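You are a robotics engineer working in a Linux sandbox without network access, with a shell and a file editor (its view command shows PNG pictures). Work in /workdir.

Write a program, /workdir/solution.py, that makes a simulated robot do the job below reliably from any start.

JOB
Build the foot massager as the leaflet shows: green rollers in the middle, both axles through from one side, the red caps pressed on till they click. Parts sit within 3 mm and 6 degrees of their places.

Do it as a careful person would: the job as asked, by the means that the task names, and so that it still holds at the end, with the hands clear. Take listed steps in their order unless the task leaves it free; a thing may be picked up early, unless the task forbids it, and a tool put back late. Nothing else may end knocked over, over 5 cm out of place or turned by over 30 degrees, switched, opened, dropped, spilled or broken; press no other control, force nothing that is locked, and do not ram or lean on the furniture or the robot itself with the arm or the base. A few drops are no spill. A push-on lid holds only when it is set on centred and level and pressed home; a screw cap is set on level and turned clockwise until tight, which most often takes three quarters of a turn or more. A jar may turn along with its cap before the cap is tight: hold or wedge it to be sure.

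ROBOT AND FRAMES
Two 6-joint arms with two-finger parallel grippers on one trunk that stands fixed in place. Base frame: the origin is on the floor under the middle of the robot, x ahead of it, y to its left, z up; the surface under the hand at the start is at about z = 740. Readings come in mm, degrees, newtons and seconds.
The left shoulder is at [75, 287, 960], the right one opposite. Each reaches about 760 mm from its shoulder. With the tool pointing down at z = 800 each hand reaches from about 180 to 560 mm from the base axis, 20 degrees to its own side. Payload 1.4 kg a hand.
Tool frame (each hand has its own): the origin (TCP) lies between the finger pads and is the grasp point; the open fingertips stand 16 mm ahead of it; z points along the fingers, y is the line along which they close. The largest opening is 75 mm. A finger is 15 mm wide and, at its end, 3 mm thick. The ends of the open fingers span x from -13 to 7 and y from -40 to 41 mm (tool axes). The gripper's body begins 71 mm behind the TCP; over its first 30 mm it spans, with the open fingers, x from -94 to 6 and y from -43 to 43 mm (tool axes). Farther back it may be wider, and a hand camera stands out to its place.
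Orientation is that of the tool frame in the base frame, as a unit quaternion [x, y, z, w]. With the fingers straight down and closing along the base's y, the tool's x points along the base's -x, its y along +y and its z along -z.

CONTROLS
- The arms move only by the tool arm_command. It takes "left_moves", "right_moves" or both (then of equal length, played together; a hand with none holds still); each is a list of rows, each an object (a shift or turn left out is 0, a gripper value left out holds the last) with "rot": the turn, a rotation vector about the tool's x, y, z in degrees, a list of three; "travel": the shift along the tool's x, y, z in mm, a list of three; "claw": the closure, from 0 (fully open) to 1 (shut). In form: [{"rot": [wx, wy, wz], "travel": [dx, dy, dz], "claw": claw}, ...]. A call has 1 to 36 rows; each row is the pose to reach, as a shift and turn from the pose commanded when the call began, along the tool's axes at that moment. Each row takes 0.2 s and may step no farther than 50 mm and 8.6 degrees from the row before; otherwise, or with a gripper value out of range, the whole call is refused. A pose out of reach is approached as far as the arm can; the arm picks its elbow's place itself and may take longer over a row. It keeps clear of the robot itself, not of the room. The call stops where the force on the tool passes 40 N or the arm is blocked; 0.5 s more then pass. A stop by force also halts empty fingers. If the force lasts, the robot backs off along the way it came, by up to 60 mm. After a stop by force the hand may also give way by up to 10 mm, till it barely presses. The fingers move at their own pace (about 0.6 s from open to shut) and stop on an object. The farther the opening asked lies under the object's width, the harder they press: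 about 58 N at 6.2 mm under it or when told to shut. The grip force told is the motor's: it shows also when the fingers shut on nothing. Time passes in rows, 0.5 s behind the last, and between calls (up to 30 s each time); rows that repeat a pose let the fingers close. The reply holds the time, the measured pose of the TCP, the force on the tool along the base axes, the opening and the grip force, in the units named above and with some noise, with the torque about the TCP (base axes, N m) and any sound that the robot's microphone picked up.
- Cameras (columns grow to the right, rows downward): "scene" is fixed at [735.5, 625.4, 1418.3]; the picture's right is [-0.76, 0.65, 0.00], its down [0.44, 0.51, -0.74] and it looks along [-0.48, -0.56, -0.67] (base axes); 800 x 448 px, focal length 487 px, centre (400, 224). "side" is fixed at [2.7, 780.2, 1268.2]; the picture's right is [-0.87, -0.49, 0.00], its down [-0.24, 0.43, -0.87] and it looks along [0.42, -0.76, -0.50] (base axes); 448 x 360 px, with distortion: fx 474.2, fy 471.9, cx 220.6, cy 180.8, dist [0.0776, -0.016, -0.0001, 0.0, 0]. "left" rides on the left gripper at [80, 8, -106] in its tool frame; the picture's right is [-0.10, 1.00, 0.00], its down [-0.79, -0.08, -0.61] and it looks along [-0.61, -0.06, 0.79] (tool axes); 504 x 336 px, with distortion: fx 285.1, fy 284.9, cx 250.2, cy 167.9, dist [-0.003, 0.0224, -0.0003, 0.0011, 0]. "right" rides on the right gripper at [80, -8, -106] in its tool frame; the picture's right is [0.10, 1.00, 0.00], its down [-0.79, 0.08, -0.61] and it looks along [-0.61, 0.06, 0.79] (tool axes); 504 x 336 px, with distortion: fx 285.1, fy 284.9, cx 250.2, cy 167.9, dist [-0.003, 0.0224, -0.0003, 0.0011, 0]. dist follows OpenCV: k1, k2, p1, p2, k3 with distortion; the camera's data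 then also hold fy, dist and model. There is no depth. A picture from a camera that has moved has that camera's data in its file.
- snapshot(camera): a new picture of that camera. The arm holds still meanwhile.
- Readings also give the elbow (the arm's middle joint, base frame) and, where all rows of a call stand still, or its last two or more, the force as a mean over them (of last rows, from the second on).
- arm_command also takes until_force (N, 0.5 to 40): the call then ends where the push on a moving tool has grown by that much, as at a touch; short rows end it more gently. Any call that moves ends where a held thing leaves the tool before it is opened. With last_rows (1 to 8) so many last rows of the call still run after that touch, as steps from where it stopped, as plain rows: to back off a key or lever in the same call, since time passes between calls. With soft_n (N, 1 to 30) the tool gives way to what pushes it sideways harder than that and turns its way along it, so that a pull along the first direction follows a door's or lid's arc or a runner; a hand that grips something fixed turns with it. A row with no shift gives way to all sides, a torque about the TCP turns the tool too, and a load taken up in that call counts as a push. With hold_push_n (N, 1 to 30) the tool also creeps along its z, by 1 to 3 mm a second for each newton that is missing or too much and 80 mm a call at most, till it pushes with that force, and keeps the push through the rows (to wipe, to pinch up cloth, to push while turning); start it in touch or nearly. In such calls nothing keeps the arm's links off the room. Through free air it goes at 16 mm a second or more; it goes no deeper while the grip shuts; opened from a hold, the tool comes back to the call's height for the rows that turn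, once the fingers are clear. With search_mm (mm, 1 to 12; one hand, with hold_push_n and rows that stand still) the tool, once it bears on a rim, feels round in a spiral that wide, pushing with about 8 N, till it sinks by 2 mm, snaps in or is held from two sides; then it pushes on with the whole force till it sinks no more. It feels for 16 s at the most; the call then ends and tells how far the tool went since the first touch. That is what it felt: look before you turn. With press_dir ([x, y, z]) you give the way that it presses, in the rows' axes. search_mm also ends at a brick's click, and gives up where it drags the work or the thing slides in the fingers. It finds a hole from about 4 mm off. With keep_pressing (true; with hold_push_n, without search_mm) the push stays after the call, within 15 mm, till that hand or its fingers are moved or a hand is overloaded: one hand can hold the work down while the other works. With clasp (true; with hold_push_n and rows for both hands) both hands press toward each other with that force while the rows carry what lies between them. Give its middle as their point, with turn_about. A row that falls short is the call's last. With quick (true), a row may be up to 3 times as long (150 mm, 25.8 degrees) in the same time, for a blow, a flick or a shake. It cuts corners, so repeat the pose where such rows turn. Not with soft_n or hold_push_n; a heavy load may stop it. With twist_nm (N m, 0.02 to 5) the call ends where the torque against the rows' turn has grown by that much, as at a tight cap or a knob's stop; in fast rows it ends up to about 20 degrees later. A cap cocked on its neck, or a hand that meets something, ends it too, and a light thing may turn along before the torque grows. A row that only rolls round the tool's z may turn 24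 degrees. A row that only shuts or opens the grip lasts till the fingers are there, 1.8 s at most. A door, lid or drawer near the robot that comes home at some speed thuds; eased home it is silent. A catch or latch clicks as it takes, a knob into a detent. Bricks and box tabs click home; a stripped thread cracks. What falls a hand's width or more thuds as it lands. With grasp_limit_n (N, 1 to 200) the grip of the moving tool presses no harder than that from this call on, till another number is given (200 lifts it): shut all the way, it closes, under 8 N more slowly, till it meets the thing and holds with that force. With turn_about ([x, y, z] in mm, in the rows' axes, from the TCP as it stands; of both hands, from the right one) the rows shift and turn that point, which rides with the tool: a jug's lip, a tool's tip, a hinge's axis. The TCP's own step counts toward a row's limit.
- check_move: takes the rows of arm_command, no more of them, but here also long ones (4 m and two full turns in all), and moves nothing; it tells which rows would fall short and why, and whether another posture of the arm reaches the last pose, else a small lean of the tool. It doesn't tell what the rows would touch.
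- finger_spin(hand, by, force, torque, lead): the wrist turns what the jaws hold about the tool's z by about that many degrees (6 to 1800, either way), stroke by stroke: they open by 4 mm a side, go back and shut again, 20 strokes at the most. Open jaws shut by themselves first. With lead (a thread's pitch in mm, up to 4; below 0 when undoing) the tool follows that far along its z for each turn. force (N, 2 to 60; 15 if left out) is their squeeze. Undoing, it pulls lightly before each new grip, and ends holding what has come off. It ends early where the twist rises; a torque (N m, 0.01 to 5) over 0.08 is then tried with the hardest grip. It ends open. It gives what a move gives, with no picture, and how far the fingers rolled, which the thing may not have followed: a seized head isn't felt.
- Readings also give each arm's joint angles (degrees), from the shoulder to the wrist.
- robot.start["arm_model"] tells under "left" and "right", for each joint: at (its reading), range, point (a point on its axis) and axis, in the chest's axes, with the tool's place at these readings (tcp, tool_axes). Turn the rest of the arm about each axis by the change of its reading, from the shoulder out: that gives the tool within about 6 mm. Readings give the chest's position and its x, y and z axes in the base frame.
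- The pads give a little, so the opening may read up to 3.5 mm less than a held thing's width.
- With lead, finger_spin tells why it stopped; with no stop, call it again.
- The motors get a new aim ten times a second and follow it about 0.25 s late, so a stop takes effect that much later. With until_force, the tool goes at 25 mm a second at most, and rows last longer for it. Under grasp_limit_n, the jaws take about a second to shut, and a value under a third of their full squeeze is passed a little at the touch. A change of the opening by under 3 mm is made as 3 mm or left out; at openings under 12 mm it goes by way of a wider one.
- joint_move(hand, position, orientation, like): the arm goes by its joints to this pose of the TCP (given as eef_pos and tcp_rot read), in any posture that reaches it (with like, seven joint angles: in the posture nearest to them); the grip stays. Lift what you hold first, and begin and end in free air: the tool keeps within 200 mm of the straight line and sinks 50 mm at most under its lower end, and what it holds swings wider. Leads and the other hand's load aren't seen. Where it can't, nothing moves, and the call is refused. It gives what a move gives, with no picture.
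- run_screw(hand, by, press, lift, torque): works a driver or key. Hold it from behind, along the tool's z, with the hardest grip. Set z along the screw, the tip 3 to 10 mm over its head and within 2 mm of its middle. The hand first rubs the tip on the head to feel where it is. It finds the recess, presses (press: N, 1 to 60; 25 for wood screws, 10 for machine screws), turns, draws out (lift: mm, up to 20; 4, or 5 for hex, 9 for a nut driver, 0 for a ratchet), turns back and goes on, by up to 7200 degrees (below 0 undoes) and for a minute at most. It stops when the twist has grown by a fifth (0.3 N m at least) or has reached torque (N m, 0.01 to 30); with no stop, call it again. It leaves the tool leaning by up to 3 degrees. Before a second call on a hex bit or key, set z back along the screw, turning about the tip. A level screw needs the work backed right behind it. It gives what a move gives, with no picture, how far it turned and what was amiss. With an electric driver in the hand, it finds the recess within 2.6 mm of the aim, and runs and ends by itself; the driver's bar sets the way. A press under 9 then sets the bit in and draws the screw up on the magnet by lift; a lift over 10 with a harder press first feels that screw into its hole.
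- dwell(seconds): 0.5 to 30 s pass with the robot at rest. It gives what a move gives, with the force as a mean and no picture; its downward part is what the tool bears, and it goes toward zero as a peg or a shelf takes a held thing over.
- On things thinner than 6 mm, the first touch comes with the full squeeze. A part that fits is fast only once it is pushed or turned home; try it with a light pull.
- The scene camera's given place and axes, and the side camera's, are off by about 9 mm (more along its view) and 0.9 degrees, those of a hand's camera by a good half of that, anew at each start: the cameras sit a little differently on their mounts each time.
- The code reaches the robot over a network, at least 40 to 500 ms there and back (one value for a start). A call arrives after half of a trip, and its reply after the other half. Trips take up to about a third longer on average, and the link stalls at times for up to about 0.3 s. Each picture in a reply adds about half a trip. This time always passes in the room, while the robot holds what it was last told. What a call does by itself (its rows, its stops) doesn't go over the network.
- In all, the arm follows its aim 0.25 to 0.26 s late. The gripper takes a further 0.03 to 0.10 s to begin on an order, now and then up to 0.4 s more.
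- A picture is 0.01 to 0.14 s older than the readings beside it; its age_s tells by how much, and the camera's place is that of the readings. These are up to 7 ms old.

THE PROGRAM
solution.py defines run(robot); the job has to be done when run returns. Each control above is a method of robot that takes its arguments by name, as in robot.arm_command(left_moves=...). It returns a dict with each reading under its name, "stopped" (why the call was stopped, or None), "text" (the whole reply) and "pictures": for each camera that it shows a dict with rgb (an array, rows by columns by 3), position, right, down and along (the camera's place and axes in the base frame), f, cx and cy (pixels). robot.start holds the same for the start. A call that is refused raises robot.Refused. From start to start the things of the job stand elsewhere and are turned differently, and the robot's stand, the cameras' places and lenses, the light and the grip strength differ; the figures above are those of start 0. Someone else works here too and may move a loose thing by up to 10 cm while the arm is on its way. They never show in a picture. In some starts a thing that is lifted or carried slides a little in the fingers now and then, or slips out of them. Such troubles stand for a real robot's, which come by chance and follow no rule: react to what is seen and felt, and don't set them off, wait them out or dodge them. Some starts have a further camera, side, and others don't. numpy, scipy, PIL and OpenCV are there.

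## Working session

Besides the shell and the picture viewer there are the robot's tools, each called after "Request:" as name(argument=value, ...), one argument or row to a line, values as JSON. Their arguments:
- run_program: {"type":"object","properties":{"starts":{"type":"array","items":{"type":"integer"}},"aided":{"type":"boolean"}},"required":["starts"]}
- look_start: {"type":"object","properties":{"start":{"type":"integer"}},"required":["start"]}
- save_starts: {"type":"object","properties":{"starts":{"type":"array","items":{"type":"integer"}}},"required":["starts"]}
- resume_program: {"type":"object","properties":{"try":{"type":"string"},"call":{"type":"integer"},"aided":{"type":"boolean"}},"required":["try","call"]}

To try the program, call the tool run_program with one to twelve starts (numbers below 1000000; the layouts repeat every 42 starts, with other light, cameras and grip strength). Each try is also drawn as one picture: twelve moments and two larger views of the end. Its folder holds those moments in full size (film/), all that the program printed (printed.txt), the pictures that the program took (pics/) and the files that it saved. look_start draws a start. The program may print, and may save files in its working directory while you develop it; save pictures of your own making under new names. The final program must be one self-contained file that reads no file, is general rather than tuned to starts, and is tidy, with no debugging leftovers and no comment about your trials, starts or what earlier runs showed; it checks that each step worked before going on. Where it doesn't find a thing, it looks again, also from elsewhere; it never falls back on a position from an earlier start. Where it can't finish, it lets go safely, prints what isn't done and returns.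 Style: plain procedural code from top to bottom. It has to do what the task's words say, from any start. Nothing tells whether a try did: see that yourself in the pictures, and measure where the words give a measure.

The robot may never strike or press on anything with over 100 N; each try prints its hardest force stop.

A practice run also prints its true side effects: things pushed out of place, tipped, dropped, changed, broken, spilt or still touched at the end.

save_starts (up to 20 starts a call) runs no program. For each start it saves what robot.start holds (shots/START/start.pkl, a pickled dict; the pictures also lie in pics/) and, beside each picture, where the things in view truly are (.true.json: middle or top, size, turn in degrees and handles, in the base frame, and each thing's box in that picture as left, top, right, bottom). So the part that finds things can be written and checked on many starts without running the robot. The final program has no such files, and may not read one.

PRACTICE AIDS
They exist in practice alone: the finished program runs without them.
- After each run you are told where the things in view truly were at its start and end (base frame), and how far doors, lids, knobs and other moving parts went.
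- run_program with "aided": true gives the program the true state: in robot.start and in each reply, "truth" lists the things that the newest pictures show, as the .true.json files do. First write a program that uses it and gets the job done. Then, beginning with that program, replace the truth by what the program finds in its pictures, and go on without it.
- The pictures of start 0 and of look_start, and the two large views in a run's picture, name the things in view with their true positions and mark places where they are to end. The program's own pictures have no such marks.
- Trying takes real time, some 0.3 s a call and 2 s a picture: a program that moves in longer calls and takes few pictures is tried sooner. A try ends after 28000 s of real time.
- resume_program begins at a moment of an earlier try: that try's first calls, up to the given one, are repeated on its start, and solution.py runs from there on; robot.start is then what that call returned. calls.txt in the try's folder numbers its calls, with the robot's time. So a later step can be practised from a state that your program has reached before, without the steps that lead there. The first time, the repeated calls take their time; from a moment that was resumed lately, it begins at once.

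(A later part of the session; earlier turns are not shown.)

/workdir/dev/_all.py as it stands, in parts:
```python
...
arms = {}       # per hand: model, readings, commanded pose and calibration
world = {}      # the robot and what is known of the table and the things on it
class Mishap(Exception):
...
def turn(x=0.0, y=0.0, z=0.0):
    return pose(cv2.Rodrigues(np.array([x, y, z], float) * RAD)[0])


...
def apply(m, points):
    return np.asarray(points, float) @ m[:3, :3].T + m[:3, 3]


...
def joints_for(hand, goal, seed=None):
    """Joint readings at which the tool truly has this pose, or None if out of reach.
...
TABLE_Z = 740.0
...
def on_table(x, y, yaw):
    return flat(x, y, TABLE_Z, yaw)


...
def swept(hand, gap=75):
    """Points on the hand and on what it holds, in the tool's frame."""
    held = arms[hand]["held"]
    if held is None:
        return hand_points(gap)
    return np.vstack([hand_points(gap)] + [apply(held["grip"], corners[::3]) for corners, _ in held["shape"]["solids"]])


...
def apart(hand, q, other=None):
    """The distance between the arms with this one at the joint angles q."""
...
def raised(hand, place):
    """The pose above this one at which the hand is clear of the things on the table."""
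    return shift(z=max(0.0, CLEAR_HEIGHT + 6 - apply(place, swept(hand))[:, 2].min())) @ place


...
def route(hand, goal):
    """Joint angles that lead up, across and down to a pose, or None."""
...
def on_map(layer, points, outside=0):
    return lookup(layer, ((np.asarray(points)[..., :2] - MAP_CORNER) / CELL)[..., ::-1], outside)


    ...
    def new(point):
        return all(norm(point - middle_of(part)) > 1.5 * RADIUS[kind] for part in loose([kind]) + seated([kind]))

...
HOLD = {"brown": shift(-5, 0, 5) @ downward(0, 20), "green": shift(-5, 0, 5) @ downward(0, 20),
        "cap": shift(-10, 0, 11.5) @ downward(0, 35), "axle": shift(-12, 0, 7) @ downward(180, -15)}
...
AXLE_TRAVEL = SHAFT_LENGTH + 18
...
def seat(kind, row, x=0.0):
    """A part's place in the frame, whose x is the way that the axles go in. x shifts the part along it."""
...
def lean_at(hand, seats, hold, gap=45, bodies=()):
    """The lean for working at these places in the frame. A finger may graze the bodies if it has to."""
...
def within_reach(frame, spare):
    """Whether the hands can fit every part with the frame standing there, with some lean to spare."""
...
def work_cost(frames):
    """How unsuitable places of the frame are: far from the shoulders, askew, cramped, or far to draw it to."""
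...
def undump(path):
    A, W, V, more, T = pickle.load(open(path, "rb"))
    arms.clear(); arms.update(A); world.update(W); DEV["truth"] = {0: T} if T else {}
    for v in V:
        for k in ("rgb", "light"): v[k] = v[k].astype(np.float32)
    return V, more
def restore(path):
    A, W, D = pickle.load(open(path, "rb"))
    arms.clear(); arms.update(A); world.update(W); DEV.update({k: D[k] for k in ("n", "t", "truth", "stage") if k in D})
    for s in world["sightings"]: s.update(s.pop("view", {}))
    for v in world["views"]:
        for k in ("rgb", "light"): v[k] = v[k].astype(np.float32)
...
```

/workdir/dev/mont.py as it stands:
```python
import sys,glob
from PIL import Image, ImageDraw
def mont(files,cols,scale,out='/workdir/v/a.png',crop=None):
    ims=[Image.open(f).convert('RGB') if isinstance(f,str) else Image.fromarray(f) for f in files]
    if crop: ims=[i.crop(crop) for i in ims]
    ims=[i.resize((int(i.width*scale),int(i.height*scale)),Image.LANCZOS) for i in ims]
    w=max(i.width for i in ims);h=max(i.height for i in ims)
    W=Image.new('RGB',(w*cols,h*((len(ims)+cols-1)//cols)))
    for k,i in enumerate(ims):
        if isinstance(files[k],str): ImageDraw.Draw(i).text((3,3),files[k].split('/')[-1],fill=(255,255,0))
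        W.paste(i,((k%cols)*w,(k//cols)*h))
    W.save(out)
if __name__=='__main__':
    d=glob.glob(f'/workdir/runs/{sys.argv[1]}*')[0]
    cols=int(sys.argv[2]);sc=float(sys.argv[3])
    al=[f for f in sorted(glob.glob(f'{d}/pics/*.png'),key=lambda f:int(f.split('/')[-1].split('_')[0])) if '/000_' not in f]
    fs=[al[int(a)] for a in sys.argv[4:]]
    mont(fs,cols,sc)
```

View /workdir/runs/043_start94/film.png

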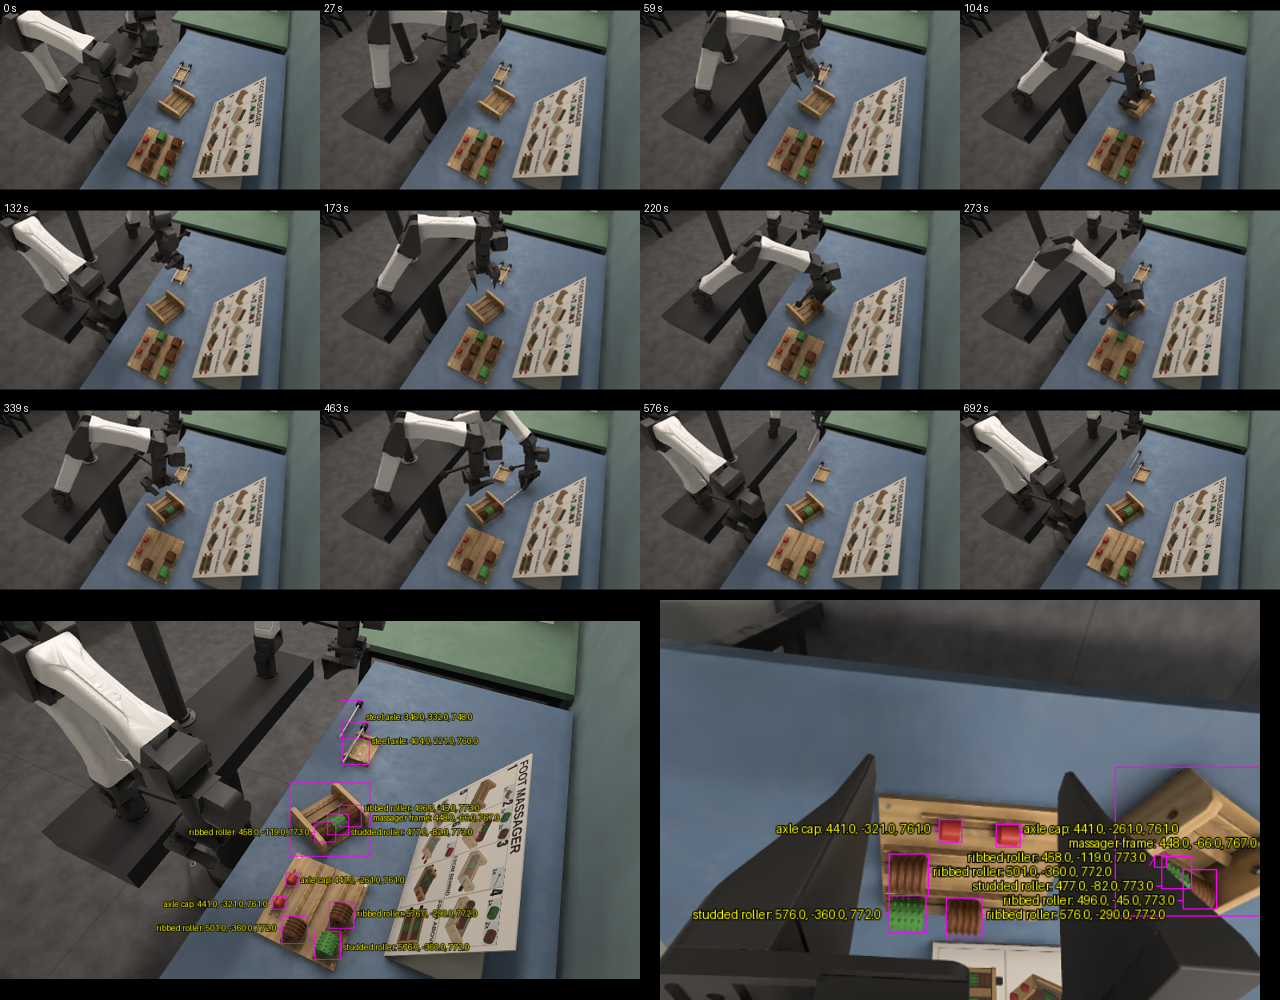

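```bash
cd /workdir && ls runs/044_start94; cat dev/lib.py; cat dev/devkit.py; cat dev/main.py; tail -5 runs/043_start94/calls.txt
```

```text
calls.txt
d108_look.pkl
d120_held.pkl
d147_seated2.pkl
d152_look.pkl
d164_held.pkl
d185_seated2.pkl
d211_seated2.pkl
d216_look.pkl
d228_held.pkl
d253_seated2.pkl
d259_look.pkl
d270_held.pkl
d276_held.pkl
d325_seated2.pkl
d330_look.pkl
d348_held.pkl
d378_seated2.pkl
d383_look.pkl
d398_held.pkl
d418_seated2.pkl
d423_look.pkl
d436_held.pkl
d454_seated2.pkl
d460_look.pkl
d473_held.pkl
d481_held.pkl
d571_look.pkl
d585_held.pkl
d625_look.pkl
d643_held.pkl
d680_seated2.pkl
d748_seated2.pkl
film
film.png
log.txt
o108_look0.jpg
o108_look1.jpg
o120_held0.jpg
o147_seated-1.jpg
o147_seated1.jpg
o152_look0.jpg
o152_look1.jpg
o164_held0.jpg
o185_seated-1.jpg
o185_seated1.jpg
o211_seated-1.jpg
o211_seated1.jpg
o216_look0.jpg
o216_look1.jpg
o228_held0.jpg
o253_seated-1.jpg
o253_seated1.jpg
o259_look0.jpg
o259_look1.jpg
o270_held0.jpg
o276_held0.jpg
o276_held1.jpg
o325_seated-1.jpg
o325_seated1.jpg
o330_look0.jpg
o330_look1.jpg
o348_held0.jpg
o378_seated-1.jpg
o378_seated1.jpg
o383_look0.jpg
o383_look1.jpg
o398_held0.jpg
o418_seated-1.jpg
o418_seated1.jpg
o423_look0.jpg
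o423_look1.jpg
o436_held0.jpg
o454_seated-1.jpg
o454_seated1.jpg
o460_look0.jpg
o460_look1.jpg
o473_held0.jpg
o481_held0.jpg
o481_held1.jpg
o571_look0.jpg
o571_look1.jpg
o585_held0.jpg
o585_held1.jpg
o587_home.jpg
o625_look0.jpg
o625_look1.jpg
o643_held0.jpg
o643_held1.jpg
o645_home.jpg
o680_seated-1.jpg
o680_seated1.jpg
o748_seated-1.jpg
o748_seated1.jpg
o751_home.jpg
o754_home.jpg
pics
printed.txt
solution.py
state_cap-1.pkl
state_cap1.pkl
state_placed.pkl
state_row-1.pkl
state_row1.pkl
state_spaced.pkl
state_squared.pkl
state_studied.pkl
texts.txt
"""offline access to the solution's pieces"""
import glob,pickle,os,json,time
_src=''.join(open(f).read() for f in sorted(glob.glob('/workdir/src/*.py')))+open('/workdir/dev/devkit.py').read()
open('/workdir/dev/_all.py','w').write(_src)
exec(compile(_src,'/workdir/dev/_all.py','exec'))
DEV['offline']=True
np.set_printoptions(precision=2,suppress=True,linewidth=200)
from mont import mont
def begin_offline(st):
    arms.clear();world.clear();world.update(sightings=[],stands=[],views=[])
    for h in HANDS: set_up_arm(h,st)
    note(st)
    return {h:sight_fingers(prepare(h,st['pictures'][h])) for h in HANDS}
def crop(view,im,pt,r,k):
    u,v=(pixels(view,np.array(pt))*k).astype(int);im=np.pad(im,((r*k*2,)*2,(r*k*2,)*2,(0,0)));u=np.clip(u,-r*k,504*k)+2*r*k;v=np.clip(v,-r*k,336*k)+2*r*k
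    return np.ascontiguousarray(im[v-r*k:v+r*k,u-r*k:u+r*k])
def load_pic(f,gap=75):
    p=json.load(open(f[:-4]+'.json'));p['rgb']=np.array(Image.open(f).convert('RGB'));h='left' if 'left' in f.split('/')[-1] else 'right'
    arms[h]['gap']=gap;C=given_camera(p)@inv(arms[h]['mount']);arms[h]['q']=joints_for(h,arms[h]['base']@C)+arms[h]['zero']
    return mask_gripper(prepare(h,p))

def pics_upto(d,n):
    """the snapshot files of a run up to call n"""
    pics=sorted((p for p in glob.glob(d+'/pics/*.png') if not os.path.basename(p).startswith('000')),key=lambda p:int(os.path.basename(p).split('_')[0]))
    k=sum('snapshot' in l and int(l.split()[0])<=n for l in open(d+'/calls.txt'))
    return pics[:k]


# ======== development only
import pickle, time, os, sys, traceback
from PIL import Image
np.set_printoptions(precision=1, suppress=True, linewidth=200)
DEV = dict(n=0, trace=[], shown=0, t=0, truth={}, t0=time.time(), offline=False)
PAL = np.array([(0,0,0),(60,90,200),(128,128,128),(240,200,100),(130,60,20),(255,0,0),(0,200,0)], np.uint8)
def say(*a):
    text = f"[{DEV['n']} {DEV['t']:.0f}s] " + " ".join(f"{x:.2f}" if isinstance(x, float) else str(x) for x in a)
    if DEV["offline"]: print(text); return
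    with open("log.txt", "a") as f: f.write(text + "\n")
def trace(hand, path, aims, way, before, touching):
    if 0: DEV["trace"].append(dict(n=DEV["n"], hand=hand, goal=path[-1], aim=aims[-1], way=way, before=before, q=arms[hand]["q"], touching=touching, rows=len(path), droop=arms[hand]["droop"].copy()))
def draw(view, items=(), k=2, gamma=.8, blockers=None, lab=False):
    im = cv2.resize(PAL[view['label']] if lab else (255*(view['rgb'].clip(0,255)/255)**gamma).astype(np.uint8), None, fx=k, fy=k, interpolation=cv2.INTER_NEAREST if lab else cv2.INTER_CUBIC)
    for place, shape in items:
        P, N = outline(view, place, shape, gripper_of(view) if blockers is None else blockers); uv = pixels(view, apply(place, P))
        if len(uv) == 0: continue
        o = find_edges(view, uv, N, shape, 3)
        for u, x in zip(uv, o): cv2.circle(im, tuple(int(round(a)) for a in (u+.5)*k-.5), 1, (255,0,255) if np.isnan(x) else (0,255,255) if abs(x) < 2*shape['rough'] else (255,255,0), -1)
    return im
def show(view, items, name, blockers=None):
    if DEV["offline"]: return
    Image.fromarray(draw(view, items, blockers=blockers)).save(f"o{DEV['n']:03d}_{name}.jpg", quality=88)
def checkpoint(name):
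    keep = {k: v for k, v in world.items() if k != "robot"}
    def slim(v): return {k: (x if k not in ("rgb", "light") else x.astype(np.float16)) for k, x in v.items()}
    memo = {}
    def one(v, full):
        if id(v) not in memo: memo[id(v)] = slim(v) if full else {k: x for k, x in v.items() if k in ("hand", "q")}
        return memo[id(v)]
    keep["views"] = [one(v, name in ("survey", "studied")) for v in world["views"]]
    if name not in ("survey", "studied"): keep["views"] = []
    pickle.dump((arms, keep, DEV), open(f"state_{name}.pkl", "wb")); say("CHECKPOINT", name)
def dump(name, views, **more):
    if DEV["offline"]: return
    slim = [{k: (x if k not in ("rgb", "light") else x.astype(np.float16)) for k, x in v.items()} for v in views]
    keep = {k: v for k, v in world.items() if k in ("frame", "parts")}
    pickle.dump((arms, keep, slim, more, DEV["truth"][max(DEV["truth"])] if DEV["truth"] else None), open(f"d{DEV['n']:03d}_{name}.pkl", "wb"))
def undump(path):
    A, W, V, more, T = pickle.load(open(path, "rb"))
    arms.clear(); arms.update(A); world.update(W); DEV["truth"] = {0: T} if T else {}
    for v in V:
        for k in ("rgb", "light"): v[k] = v[k].astype(np.float32)
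    return V, more
def restore(path):
    A, W, D = pickle.load(open(path, "rb"))
    arms.clear(); arms.update(A); world.update(W); DEV.update({k: D[k] for k in ("n", "t", "truth", "stage") if k in D})
    for s in world["sightings"]: s.update(s.pop("view", {}))
    for v in world["views"]:
        for k in ("rgb", "light"): v[k] = v[k].astype(np.float32)
class Spy:
    def __init__(self, robot): self.robot = robot; self.start = robot.start; self.Refused = robot.Refused; self.see(robot.start)
    def see(self, r):
        DEV["t"] = r.get("t", DEV["t"])
        if "left_force" in r: self.last = r
        if r.get("truth"): DEV["truth"] = {DEV["n"]: r["truth"]}
        if "text" in r and not DEV["offline"]: open("texts.txt", "a").write(f"--- {DEV['n']}\n" + r["text"] + "\n")
        odd = [l for l in r.get("text", "").split("\n") if l and not l.startswith(("t:", "left", "right", "chest", "stops so far"))]
        if odd and "t" in r and DEV["n"]: say("TEXT", odd)
        return r
    def __getattr__(self, name):
        def call(**k):
            r = getattr(self.robot, name)(**k); DEV["n"] += 1
            return self.see(r)
        return call
def truth(name=""):
    if not DEV["truth"]: return []
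    return [(t["name"][:6], t["centre"], t["yaw"], t["tilt"]) for t in DEV["truth"][max(DEV["truth"])] if name in t["name"]]
DEBUG_SQUEEZE = False
def truth_local(only=""):
    """true parts in the true frame's axes"""
    T = DEV["truth"][max(DEV["truth"])] if DEV["truth"] else []
    F = [t for t in T if "frame" in t["name"]]
    if not F: return "no frame"
    yaw = F[0]["yaw"] + (0 if np.sin(F[0]["yaw"] * RAD) < 0 else 180)
    f = flat(*F[0]["centre"][:2], TABLE_Z, yaw)
    return f"frame {F[0]['centre']} {yaw} " + " ".join(f"{t['name'][:4]}{apply(inv(f), t['centre'])}{t['tilt'] if t['tilt'] != 90 else ''}" for t in T if only in t["name"] and "frame" not in t["name"] and norm(apply(inv(f), t["centre"])[:2]) < 130)

NAMES = ["studied", "placed", "row1", "row-1", "squared", "cap1", "cap-1", "spaced"]
def run(robot):
    robot = Spy(robot)
    world.update(robot=robot, frame=np.eye(4), sightings=[], stands=[], views=[], parts=[], sounds=[], failures=0)
    if RESUME: restore(RESUME); note(robot.start) if "left_eef_pos" in robot.start else None
    else:
        for hand in HANDS: set_up_arm(hand, robot.start)
        note(robot.start)
        for hand in HANDS: sight_fingers(prepare(hand, robot.start["pictures"][hand]))
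    skip = bool(RESUME)
    if RESUME and "state_mishap" in RESUME:
        first = DEV["stage"]; recover(); skip = False
    else: first = 0
    try:
        for i, (name, (_, *step)) in enumerate(zip(NAMES, STEPS)):
            if i < first: continue
            if skip: skip = not RESUME.endswith(f"state_{name}.pkl"); continue
            DEV["stage"] = i
            if not attempt(*step): say("NOT DONE", name); print("NOT DONE", name); break
            say("TRUTH", truth_local()); checkpoint(name)
            if name == STOP: break
        else: say("BUILT"); print("BUILT")
        let_go()
    except Exception:
        say(traceback.format_exc()); checkpoint("failed")
    say("real", time.time() - DEV["t0"])
459 682.2 s arm_command
460 684.6 s arm_command
461 690.1 s arm_command
462 691.2 s arm_command
463 692.4 s arm_command
```

```bash
cd /workdir && cat src/f_survey.py
```

```text
# ---------------------------------------------------------------- the frame's place

def fit_frame(view, place):
    """Fit the frame against the table, or against the floor as well where that shows much more of it."""
    fits = []
    for shape, worth in ((FRAME, 1), (dict(FRAME, outside=[TABLE, GREY]), 0.6)):
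        found = fit(view, place, shape, [20, 20, 20, 4, 4, 4], [10, 8, 6, 4, 3, 2, 2])
        upright = found["place"][2, 2] > np.cos(10 * RAD) and abs(found["place"][2, 3] - TABLE_Z) < 35
        good = upright and found["agree"] * worth > 45 and found["share"] > 0.68
        fits.append(dict(found, shape=shape, score=good * worth * found["agree"] * found["share"]))
        if fits[0]["score"] > 100:
            break
    return max(fits, key=lambda each: each["score"])


def spot_frame(view):
    """The best fit of the frame anywhere in a picture."""
    wood = seen_from_above(view, TABLE_Z + 30) == WOOD
    density = cv2.blur(wood.astype(np.float32), (27, 27))
    guesses = []
    for x, y in peaks(density, 0.35, 70)[:5]:
        tried = [slide(view, on_table(x, y, yaw), FRAME, 35) for yaw in range(0, 180, 12)]
        guesses += sorted(tried, key=lambda each: -each[1])[:3]
    fits = [fit_frame(view, place) for place, _ in sorted(guesses, key=lambda each: -each[1])[:7]]
    return max(fits, key=lambda found: found["score"], default=dict(score=0))


def add_stand(place):
    """Begin a new place of the frame, which the sightings from now on refine."""
    if all(sighting["stand"] != len(world["stands"]) - 1 for sighting in world["sightings"]):
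        del world["stands"][-1:]
    world["stands"].append(np.array([place[0, 3], place[1, 3], yaw_of(place)]))
    world["frame"] = on_table(*world["stands"][-1])


def trained(hand):
    """Whether an arm has seen the frame often enough to be calibrated."""
    return sum(sighting["hand"] == hand for sighting in world["sightings"]) > 4


def take_in_frame(view):
    """Find the frame in a picture, where it was or anywhere else, and calibrate with it.

    The picture's camera is then put where it saw the frame from, for measuring what lies near that.
    """
    expected = world["frame"]
    found = fit_frame(view, expected)
    if found["score"] < 100:
        found = max(found, fit_frame(view, slide(view, expected, FRAME, 50)[0]), key=lambda each: each["score"])
    if not found["score"]:
        found = spot_frame(view)
    if not found["score"]:
        say("frame not in view"); show(view, [(expected, FRAME)], "noframe")  #D
        return False
    if (inv(expected) @ found["place"])[0, 0] < 0:
        flip = np.diag([-1, -1, 1, -1, -1, 1])
        found.update(place=found["place"] @ turn(z=180), information=flip @ found["information"] @ flip)
    say("frame seen", view["hand"], found["agree"], found["share"], to_step(inv(expected) @ found["place"]))  #D
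    if not close(expected, found["place"], *((9, 3) if trained(view["hand"]) else (60, 12))):
        add_stand(found["place"])
    sight_frame(view, found)
    calibrate()
    anchor(view, fit(aim(view), world["frame"], found["shape"], [2, 2, 1.5, 0.4, 0.4, 0.5], [6, 4, 3, 2])["place"])
    return True


def anchor(view, seen):
    """Move a picture's camera so that the frame, seen at this pose, comes to its known place."""
    for key in ("tool", "camera"):
        view[key] = world["frame"] @ inv(seen) @ view[key]
    view["eye"] = inv(view["camera"])


def study_frame(hand, count):
    """Look at the frame from all round, which calibrates the arm near it."""
    park(OTHER[hand])
    for i, swerve in enumerate(np.linspace(-95, 95, count)):
        middle = apply(world["frame"], (0, 0, 25))
        view = look(hand, middle, bearing(hand, middle) + swerve, (15, 42)[i % 2], (310, 280)[i % 2])
        if view:
            world["views"].append(view)
            take_in_frame(view)


# ---------------------------------------------------------------- a map of the table

CELL = 4.0
MAP_CORNER = np.array([100.0, -600.0])
GRID = np.stack(np.meshgrid(np.arange(100, 860, CELL), np.arange(-600, 700, CELL), indexing="ij"), -1)
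UNSEEN = 255


def on_map(layer, points, outside=0):
    return lookup(layer, ((np.asarray(points)[..., :2] - MAP_CORNER) / CELL)[..., ::-1], outside)


def seen_from_above(view, height):
    """The picture's colours laid on the map, as if everything were at this height."""
    points = np.dstack([GRID, np.full(GRID.shape[:2], height)])
    label = lookup(np.where(view["gripper"], UNSEEN, view["label"]), pixels(view, points), UNSEEN)
    return np.where(norm(points - view["camera"][:3, 3], axis=2) < 560, label, UNSEEN)


def peaks(layer, least, apart):
    """The places of a map's highest values, the best first."""
    layer, found = layer.copy(), []
    while layer.max() > least and len(found) < 12:
        found.append(GRID[np.unravel_index(layer.argmax(), layer.shape)])
        layer[norm(GRID - found[-1], axis=2) < apart] = least
    return found


def distance_to(cells):
    return ndimage.distance_transform_edt(~cells) * CELL - CELL / 2


def map_table(doubt):
    """Maps of the distance to the bare table's end, to the tray and rack, and to the leaflet."""
    labels = []
    for view in world["views"]:
        frame = cv2.dilate(area(view, world["frame"], FRAME), np.ones((9, 9), np.uint8)) > 0
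        labels.append(seen_from_above(dict(view, gripper=view["gripper"] | frame), TABLE_Z))
    labels = np.array(labels)
    seen = (labels != UNSEEN).sum(0)
    bare = (labels == TABLE).sum(0) > seen / 4
    bare |= (seen == 0) & (norm(GRID - world["frame"][:2, 3], axis=2) < 140)
    bare = ndimage.binary_opening(bare, np.ones((3, 3)))
    paper = cv2.blur(np.isin(labels, (GREY, DARK)).sum(0) / np.maximum(seen, 1) * ~bare, (13, 13)) > 0.5
    paper = ndimage.binary_dilation(paper & (np.cumsum(bare, 0) > 15), iterations=3) & ~bare
    behind = np.cumsum(paper, 0) > 0
    wooden = np.isin(labels, (WOOD, BROWN, RED, GREEN)).sum(0) > seen / 2
    world["room"] = distance_to(~bare | behind)
    world["stock"] = distance_to(ndimage.binary_opening(wooden & ~bare & ~behind, np.ones((2, 2))))
    world["leaflet"] = distance_to(behind) - doubt


def clear_of_leaflet(points):
    """The leaflet leans away from the robot, so there is more room higher up."""
    if "leaflet" not in world:
        return True
    height = points[:, 2:] - TABLE_Z
    room = on_map(world["leaflet"], points - height * [0.4, 0, 0], 99)
    return bool(((room > 10) | (height[:, 0] > 285)).all())


def survey(hand):
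    """Pictures of this hand's half of the table."""
    park(OTHER[hand])
    side = SIDE[hand]
    spots = [(290, 340, 22, 0), (290, 90, 22, 0), (440, 90, 24, 0), (440, 330, 24, 0),
             (590, 330, 40, 0), (590, 90, 40, 0)]
    views = [look(hand, (x, side * y + 50, TABLE_Z), heading, tilt, 350) for x, y, tilt, heading in spots]
    views = [view for view in views if view]
    world["views"] += views
    return views


def find_frame(views):
    found, view = max(((spot_frame(view), view) for view in views), key=lambda each: each[0]["score"])
    say("spotted", found["score"], found.get("place", np.eye(4))[:3, 3])  #D
    if found["score"]:
        add_stand(found["place"])
        sight_frame(view, found)
        calibrate()
    return found["score"] > 0
```

```bash
cd /workdir && cat > /tmp/v1.py <<'E'
import sys;sys.path.insert(0,'/workdir/dev')
from lib import *
restore('/workdir/runs/044_start94/state_placed.pkl');world['failures']=0
V,more=undump('/workdir/runs/044_start94/d270_held.pkl')
hand='left';held=arms[hand]['held'];print(held['kind'])
for x,y,yaw in ((449,-58,-114),(448,-66,-117),(448,-66,-111),(448,-66,-119),(450,-60,-115),(530,-80,-95)):
    F=on_table(x,y,yaw);world['frame']=F
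    print((x,y,yaw),'cost',work_cost(F[None]),'reach',within_reach(F,0),within_reach(F,8))
    for row in (1,-1):
        try:
            lean = lean_at(hand, [seat("axle", row, x) for x in (-AXLE_TRAVEL, 5)], HOLD["axle"])
            g=F@seat('axle',row,-AXLE_TRAVEL)@turn(x=lean)@inv(held['grip'])
            pts=apply(g,swept(hand));up=apply(raised(hand,g),swept(hand))
            def rm(p):
                h=p[:,2:]-TABLE_Z;return on_map(world['leaflet'],p-h*[.4,0,0],99).min()
            q=joints_for(hand,raised(hand,g))
            print('  row',row,'lean',lean,'room',rm(pts),rm(up),'q',q is not None,'route',route(hand,g) is not None, 'apart',q is not None and apart(hand,q))
        except Mishap as e: print('  ',row,e)
E
python3 /tmp/v1.py
```

```text
axle
(449, -58, -114) cost [inf] reach True True
  row 1 lean 24 room 91.38094023943002 110.0714058089752 q True route True apart 99.93797158961289
  row -1 lean 8 room 148.57224179774968 167.75276139138356 q True route True apart 96.66991190699306
(448, -66, -117) cost [19.03] reach True False
  row 1 lean 24 room 71.53910524340094 93.4148835350125 q True route True apart 97.3782613865621
  row -1 lean 16 room 132.40238093129153 153.79473675320358 q True route True apart 90.38721234277271
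(448, -66, -111) cost [18.02] reach True True
  row 1 lean 16 room 99.82337649086284 118.0 q True route True apart 90.72065843009759
  row -1 lean 0 room 158.0 175.67385851610248 q True route True apart 92.82816598482964
(448, -66, -119) cost [20.29] reach True False
  row 1 lean 32 room 65.88225099390856 87.88882021697692 q True route True apart 93.6729279346056
  row -1 lean 16 room 123.60254774486066 144.86047800548656 q True route True apart 91.73714573593044
(450, -60, -115) cost [inf] reach True True
  row 1 lean 24 room 82.8528137423857 104.50821564555478 q True route True apart 100.29205697210054
  row -1 lean 8 room 142.9413674559475 162.19500601419034 q True route True apart 96.4123973928285
(530, -80, -95) cost [16.24] reach True False
  row 1 lean 16 room 102.9952379872535 122.45079348883236 q True route True apart 87.31820221232718
  row -1 lean 0 room 154.20499351813308 171.0664612222715 q True route True apart 79.4302830448427
```

```bash
cd /workdir && sed -n 340,463p runs/043_start94/calls.txt | awk '{printf "%s:%s:%s  ", $1,$2,substr($4,1,4)} END{print ""}' | fold -w 200; ls runs/043_start94/pics | grep png | tail -40; ls runs/043_start94/film
```

```text
340:481.3:arm_  341:482.3:arm_  342:483.2:arm_  343:484.2:arm_  344:485.2:arm_  345:486.2:arm_  346:487.1:arm_  347:488.1:arm_  348:489.1:arm_  349:490.1:arm_  350:491.1:arm_  351:492.0:arm_  352:493.
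0:arm_  353:494.0:arm_  354:494.0:snap  355:495.3:arm_  356:496.3:arm_  357:497.3:arm_  358:499.5:arm_  359:503.1:arm_  360:507.2:arm_  361:507.3:snap  362:509.2:arm_  363:509.3:snap  364:512.7:arm_  
365:516.1:arm_  366:519.6:arm_  367:519.7:snap  368:521.0:arm_  369:522.2:arm_  370:525.6:arm_  371:528.8:arm_  372:528.9:snap  373:530.8:arm_  374:530.9:snap  375:535.1:arm_  376:536.3:arm_  377:537.
5:arm_  378:541.0:arm_  379:541.0:snap  380:543.2:arm_  381:543.3:snap  382:546.3:arm_  383:547.5:arm_  384:548.7:arm_  385:553.5:arm_  386:553.6:snap  387:555.5:arm_  388:555.6:snap  389:560.4:arm_  
390:561.6:arm_  391:562.8:arm_  392:567.1:arm_  393:567.1:snap  394:569.6:arm_  395:569.7:snap  396:573.5:arm_  397:574.7:arm_  398:575.9:arm_  399:579.5:arm_  400:579.6:snap  401:581.6:arm_  402:581.
6:snap  403:585.0:arm_  404:586.2:arm_  405:587.4:arm_  406:591.7:arm_  407:591.8:snap  408:593.7:arm_  409:593.8:snap  410:598.2:arm_  411:599.4:arm_  412:600.6:arm_  413:604.0:arm_  414:604.1:snap  
415:606.1:arm_  416:606.1:snap  417:609.1:arm_  418:610.3:arm_  419:611.5:arm_  420:616.5:arm_  421:616.5:snap  422:618.4:arm_  423:618.5:snap  424:623.4:arm_  425:624.5:arm_  426:625.7:arm_  427:630.
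0:arm_  428:630.1:snap  429:632.5:arm_  430:632.6:snap  431:636.4:arm_  432:637.6:arm_  433:638.8:arm_  434:642.5:arm_  435:642.5:snap  436:644.5:arm_  437:644.8:snap  438:648.2:arm_  439:649.4:arm_  
440:650.6:arm_  441:654.9:arm_  442:654.9:snap  443:656.9:arm_  444:656.9:snap  445:661.2:arm_  446:662.4:arm_  447:663.6:arm_  448:667.1:arm_  449:667.1:snap  450:669.1:arm_  451:669.2:snap  452:672.
2:arm_  453:673.4:arm_  454:674.6:arm_  455:677.9:arm_  456:678.9:arm_  457:679.9:arm_  458:680.8:arm_  459:682.2:arm_  460:684.6:arm_  461:690.1:arm_  462:691.2:arm_  463:692.4:arm_  
246_left.png
258_right.png
267_right.png
269_right.png
271_right.png
287_right.png
298_right.png
313_right.png
329_right.png
345_right.png
363_right.png
377_right.png
395_right.png
402_right.png
404_right.png
409_right.png
414_right.png
416_right.png
421_right.png
423_right.png
429_right.png
431_right.png
436_right.png
438_right.png
444_right.png
446_right.png
451_right.png
453_right.png
458_right.png
460_right.png
466_right.png
468_right.png
473_right.png
475_right.png
481_right.png
483_right.png
488_right.png
490_right.png
495_right.png
497_right.png
00_0s.png
01_27s.png
02_59s.png
03_104s.png
04_132s.png
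05_173s.png
06_220s.png
07_273s.png
08_339s.png
09_463s.png
10_576s.png
11_692s.png
```

```bash
cd /workdir && python3 - <<'E'
from PIL import Image
d='runs/043_start94/'
fs=['pics/271_right.png','pics/395_right.png','pics/409_right.png','film/10_576s.png']
ims=[Image.open(d+f).convert('RGB') for f in fs]
ims=[i.resize((800,int(i.height*800/i.width))) for i in ims]
W=Image.new('RGB',(1600,1066))
for k,i in enumerate(ims): W.paste(i,((k%2)*800,(k//2)*533))
W.save('/tmp/a.png')
E
```

```text
(no output)
```

View /tmp/a.png

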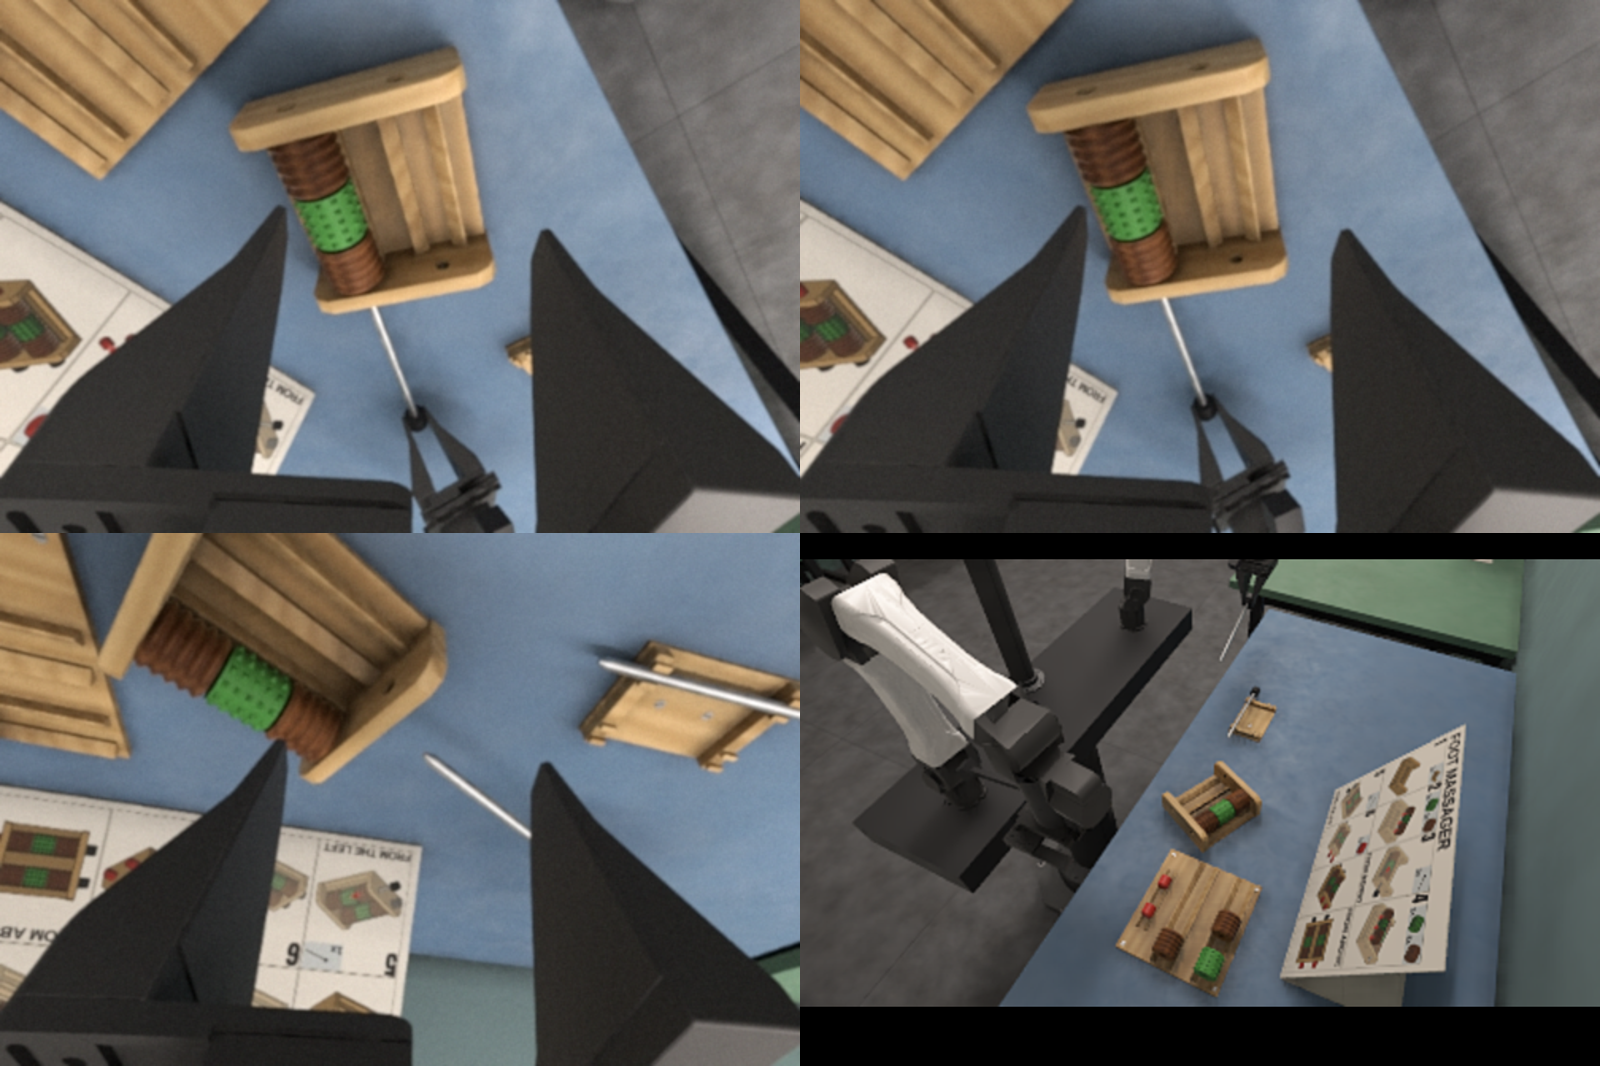

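```bash
cd /workdir && cat src/b_shapes.py src/g_parts.py
```

```text
# ---------------------------------------------------------------- shapes

DARK, TABLE, GREY, WOOD, BROWN, RED, GREEN = range(7)

TABLE_Z = 740.0
CHEEK_IN, CHEEK_OUT = 62.0, 76.0                     # the frame, from its middle on the table
ROW, BORE = 33.0, 35.0                               # where the axles lie, sideways and upward
ROLLER_RADIUS, ROLLER_LENGTH = 22.0, 39.0
KNOB = 11.0                                          # radius of a cap and of an axle's head
CAP_LENGTH = 21.0
HEAD_LENGTH, SHAFT_LENGTH = 20.0, 168.0              # an axle's origin is under its head


def solid(points):
    """A convex body as its corners and its face planes."""
    hull = ConvexHull(np.array(points, float))
    return hull.points[hull.vertices], np.unique(hull.equations.round(4), axis=0)


def box(xs, ys, zs):
    return solid(list(itertools.product(xs, ys, zs)))


def lathe(*profile):
    """A convex body turned about x from pairs of x and radius."""
    angles = np.arange(0, 360, 15) * RAD
    return solid([(x, r * np.cos(a), r * np.sin(a)) for x, r in profile for a in angles])


def cheek(side):
    profile = ((68.6, 3.0), (68.6, 39.8), (65.1, 47.9), (55.7, 52.7))
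    ball = [1.3 * np.array(way) / norm(way) for way in itertools.product((-1, 0, 1), repeat=3) if any(way)]
    return solid([np.array([side * x, s * y, z]) + way for x in (CHEEK_IN + 1.3, CHEEK_OUT - 1.3)
                  for y, z in profile for s in (1, -1) for way in ball])


def make_shape(solids, inside, outside, rough):
    """Convex bodies with the colours within and around them and the scatter of their edges in pixels."""
    return dict(solids=solids, inside=inside, outside=outside, rough=rough)


FLOOR = box((-CHEEK_IN, CHEEK_IN), (-68.2, 68.2), (3.8, 7.4))
SLATS = solid([(x, s * y, z) for x in (-CHEEK_IN, CHEEK_IN) for s in (1, -1) for y, z in ((52, 21.4), (55, 17))])
FRAME = make_shape([cheek(1), cheek(-1), FLOOR, SLATS], [WOOD], [TABLE], 0.4)
CHEEKS = dict(FRAME, solids=FRAME["solids"][:2])

FINGER_WAIST = [(5.4, 7.5, -11.5), (5.4, 1.2, -11.5), (-42.2, 1.7, -24.5)]
FINGER = [solid(FINGER_WAIST + [(-7.0, -0.2, 14.2), (4.2, 0.3, 16.5), (5.2, 2.7, 16.0)]),
          solid(FINGER_WAIST + [(5.7, 22.2, -47.3), (7, 24, -67), (5.5, 2.5, -67), (-80, 4, -67)])]
PALM = make_shape([box((-94, 7), (-62, 62), (-130, -63))], [], [], 0)

SHAPES = {
    "brown": make_shape([lathe((-19.4, 19), (-16, 20.6), (16, 20.6), (19.4, 19))],
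                        [BROWN], [TABLE, GREY, WOOD, RED, GREEN], 1.2),
    "green": make_shape([lathe((-19.4, 19.8), (-15, 20.5), (15, 20.5), (19.4, 19.8))],
                        [GREEN], [TABLE, GREY, WOOD, BROWN, RED], 1.0),
    "cap": make_shape([lathe((-10.2, 8.2), (-7.7, 10.7), (10.2, 10.7))], [RED], [TABLE, GREY, WOOD, BROWN, GREEN], 0.5),
    "axle": make_shape([lathe((-HEAD_LENGTH, 8.2), (-17.5, 10.7), (0, 10.7)),
                        lathe((0, 3.4), (SHAFT_LENGTH - 7, 3.4), (SHAFT_LENGTH, 1.3))],
                       [GREY, DARK], [TABLE, WOOD, BROWN, RED, GREEN], 0.9)}


def fingers(gap):
    """Both fingers at an opening, in the tool's frame."""
    solids = [solid((corners + [0, gap / 2, 0]) * [1, s, 1]) for corners, _ in FINGER for s in (1, -1)]
    return make_shape(solids, [GREY, DARK], [TABLE, WOOD, BROWN, RED, GREEN], 0.4)


def hand_points(gap):
    """Points on the fingers, the palm and the camera, in the tool's frame."""
    points = []
    for z in (16, 12, 6, 0, -7, -14, -22, -32, -44, -56):
        slant = np.interp(z, [-67, -24.5, 14.2, 16], [-80, -42, -7, -3])
        thick = np.interp(z, [-67, -47, -11.5, 16], [24, 22, 7.5, 3])
        points += [(x, s * (gap / 2 + y), z) for x in np.linspace(slant, 5.5, 5) for y in (0, thick) for s in (1, -1)]
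    points += itertools.product((-94, -44, 7), (-62, 0, 62), (-63, -130))
    points += itertools.product((65, 108), (-32, 32), (-135, -90))
    return np.array(points, float)


# ---------------------------------------------------------------- finding the parts

COLOUR = {"brown": BROWN, "green": GREEN, "cap": RED, "axle": DARK}
RADIUS = {"brown": ROLLER_RADIUS, "green": ROLLER_RADIUS, "cap": KNOB, "axle": KNOB}
COUNT = {"brown": 4, "green": 2, "cap": 2, "axle": 2}
LOOSE = [8, 8, 5, 0.01, 5, 12]        # how far a part may be from a first guess


def place_of(part):
    return world["frame"] @ part["seat"] if "seat" in part else part["place"]


def middle_of(part):
    """The middle of a part, or of an axle's head."""
    return apply(place_of(part), (-HEAD_LENGTH / 2 * (part["kind"] == "axle"), 0, 0))


def seated(kinds=SHAPES, row=None):
    return [part for part in world["parts"]
            if part["kind"] in kinds and "seat" in part and row in (None, np.sign(part["seat"][1, 3]))]


def loose(kinds=SHAPES):
    return [part for part in world["parts"] if part["kind"] in kinds and "seat" not in part]


def bodies_of(parts):
    return [(place_of(part), SHAPES[part["kind"]]) for part in parts]


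def things(but=None):
    """The frame and the parts that aren't in a hand, as posed shapes."""
    return [(world["frame"], FRAME)] + bodies_of(part for part in world["parts"] if part is not but)


def without_twins(view, kind, bodies):
    """The picture with other parts of this kind blanked out, as their colour would blend with its own."""
    for place, shape in bodies:
        if shape is SHAPES[kind]:
            twin = cv2.dilate(area(view, place, shape), np.ones((5, 5), np.uint8)) > 0
            view = dict(view, label=np.where(twin & np.isin(view["label"], shape["inside"]), UNSEEN, view["label"]))
    return view


def shows(view, point):
    uv = pixels(view, point)
    return lookup(~view["gripper"], uv, False) and norm(point - view["camera"][:3, 3]) < 480


def fit_part(views, place, kind, spread, blockers, rounds=([8, 6, 4], [4, 3, 2])):
    """Fit a part in several pictures at once."""
    shape, views = SHAPES[kind], [without_twins(view, kind, blockers) for view in views]
    for reaches in rounds:
        fits = [fit(view, place, shape, spread, reaches, gripper_of(view) + blockers) for view in views]
        place = fuse(place, spread, [found for found in fits if found["share"] > 0.4])
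    agree = sum(found["agree"] for found in fits)
    share = sum(found["agree"] * found["share"] for found in fits) / max(agree, 1)
    return dict(kind=kind, place=place, agree=agree, share=share,
                sure=sum(found["agree"] >= 12 and found["share"] > 0.55 for found in fits))


def laid_flat(kind, place, tilt):
    """A roller or a cap that is seen tilted by less than this is taken to lie flat."""
    if kind != "axle" and abs(place[2, 0]) < np.sin(tilt * RAD):
        return flat(*place[:3, 3], yaw_of(place))
    return level(place)


def aligned(a, b):
    return a[:3, 0] @ b[:3, 0] > np.cos(30 * RAD)


def refit(views, part):
    """Fit a loose part in close pictures, starting from several guesses near where it was thought to lie.

    From afar, a roller or a cap looks much the same however it is turned.
    """
    kind, blockers, lying = part["kind"], things(part), laid_flat(part["kind"], part["place"], 20)
    views = [without_twins(view, kind, blockers) for view in views]
    turns = [turn(z=yaw) for yaw in ((0, 3, -3) if kind == "axle" else (0, 15, -15, 50, -50, 90))]
    guesses = [slide(view, lying @ each, SHAPES[kind], reach)[0]
               for view in views for reach in (12, 32) for each in turns + [turn(y=90)] * (kind != "axle")]
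    best = max((fit_part(views, guess, kind, [6, 6, 4, 0.01, 1, 8], blockers) for guess in guesses),
               key=lambda found: found["agree"] * found["share"] * (1 if aligned(found["place"], lying) else 0.85))
    found = fit_part(views, best["place"], kind, [6, 6, 4, 0.01, 6, 8], blockers)
    return dict(found, place=laid_flat(kind, found["place"], 5))


def spots_of(views, kind):
    """Points at which the pictures agree on a patch of the part's colour and size."""
    height, size = TABLE_Z + RADIUS[kind] + 7, RADIUS[kind] / CELL
    if kind == "axle":
        views = [dict(view, label=np.where((view["label"] == GREY) & (view["light"] < 0.6), DARK, view["label"]))
                 for view in views]
    labels = np.array([seen_from_above(view, height) for view in views])
    share = (labels == COLOUR[kind]).sum(0) / ((labels != UNSEEN).sum(0) + 0.3)
    patches = cv2.GaussianBlur(share, (0, 0), 0.5 * size) - 0.9 * cv2.GaussianBlur(share, (0, 0), 1.5 * size)
    bare = world["room"] > 0
    off_table = (np.cumsum(bare, 0) < 3) | (distance_to(bare) > (20 if kind == "axle" else 120))
    patches[off_table | (world["leaflet"] < 5)] = 0
    return [np.r_[spot, height] for spot in peaks(patches, 0.15, 1.6 * RADIUS[kind])]


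def shaft_directions(views, head):
    """The two likeliest directions of a shaft from this head."""
    yaws = np.arange(0, 360, 1.5)
    line = [(x, y, 0) for y in (0, 10, -10) for x in range(20, 170, 5)]
    points = np.array([apply(flat(*head, yaw), line) for yaw in yaws])
    score = np.zeros(len(yaws))
    for view in views:
        steel = np.isin(view["label"], (GREY, DARK)) & ~view["gripper"]
        steel = cv2.dilate(steel.astype(np.uint8), np.ones((3, 3)))
        steel = lookup(steel, pixels(view, points)).reshape(len(yaws), 3, -1)
        score += (steel[:, 0] * (1 - steel[:, 1:].mean(1))).sum(1)
    best = yaws[score.argmax()]
    return best, yaws[np.where(abs(wrap(yaws - best)) > 6, score, -1).argmax()]


def hollow(view, face):
    """Whether the end face of a cap, which looks along this pose's x, has a hole in it."""
    circle = np.array([(0, np.cos(a), np.sin(a)) for a in np.arange(0, 360, 30) * RAD])
    middle, rim = (np.median(lookup(view["rgb"][..., 0], pixels(view, apply(face, radius * circle))))
                   for radius in (1.5, 7))
    say("   hollow", middle, rim)  #D
    return middle < 0.7 * rim


def identify(views, kind, spot):
    """The pose of a part near this point, however it lies, or None."""
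    views = sorted((view for view in views if shows(view, spot)), key=lambda view: norm(spot - view["camera"][:3, 3]))
    views = [view for view in views if view["hand"] == views[0]["hand"]]
    if not views:
        return None
    if kind == "axle":
        guesses = [flat(*spot, yaw) @ shift(x=HEAD_LENGTH / 2) for yaw in shaft_directions(views[:3], spot)]
    else:
        guesses = [flat(*spot, yaw) for yaw in range(0, 180, 30)] + [shift(*spot) @ turn(y=-90)]
    if kind != "axle" and len(views) > 1:
        guesses += [shift(z=25) @ flat(*spot, yaw) @ turn(y=-45) for yaw in range(0, 360, 45)]
    best = max((fit_part(views[:3], guess, kind, LOOSE, things()[:1] + bodies_of(seated())) for guess in guesses),
               key=lambda each: each["agree"] * each["share"] ** 2 * (1 if abs(each["place"][2, 0]) < 0.35 else 0.7))
    place = best["place"]
    slanted = 0.35 < abs(place[2, 0]) < 0.9
    say("   identify", kind, spot, len(views), best["agree"], best["share"], best["sure"], place[:3, 3], place[:3, 0] * 10)  #D
    if best["sure"] < min(2 + slanted, len(views)) or not -10 < place[2, 3] - TABLE_Z - RADIUS[kind] < 60:
        return None
    if kind == "cap" and place[1, 0] < 0:
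        place = place @ turn(z=180)
    return laid_flat(kind, place, 15)


def register(views, kind):
    """Note the loose parts of a kind that these pictures show, in place of those thought to be there."""
    world["parts"] = [part for part in world["parts"] if part["kind"] != kind or "seat" in part
                      or sum(shows(view, part["place"][:3, 3]) for view in views) < 2]

    def new(point):
        return all(norm(point - middle_of(part)) > 1.5 * RADIUS[kind] for part in loose([kind]) + seated([kind]))

    views = [without_twins(view, kind, bodies_of(seated())) for view in views]
    for spot in spots_of(views, kind) if views else ():
        part = dict(kind=kind, place=identify(views, kind, spot) if new(spot) else None)
        if part["place"] is not None and new(middle_of(part)):
            world["parts"].append(part)
```

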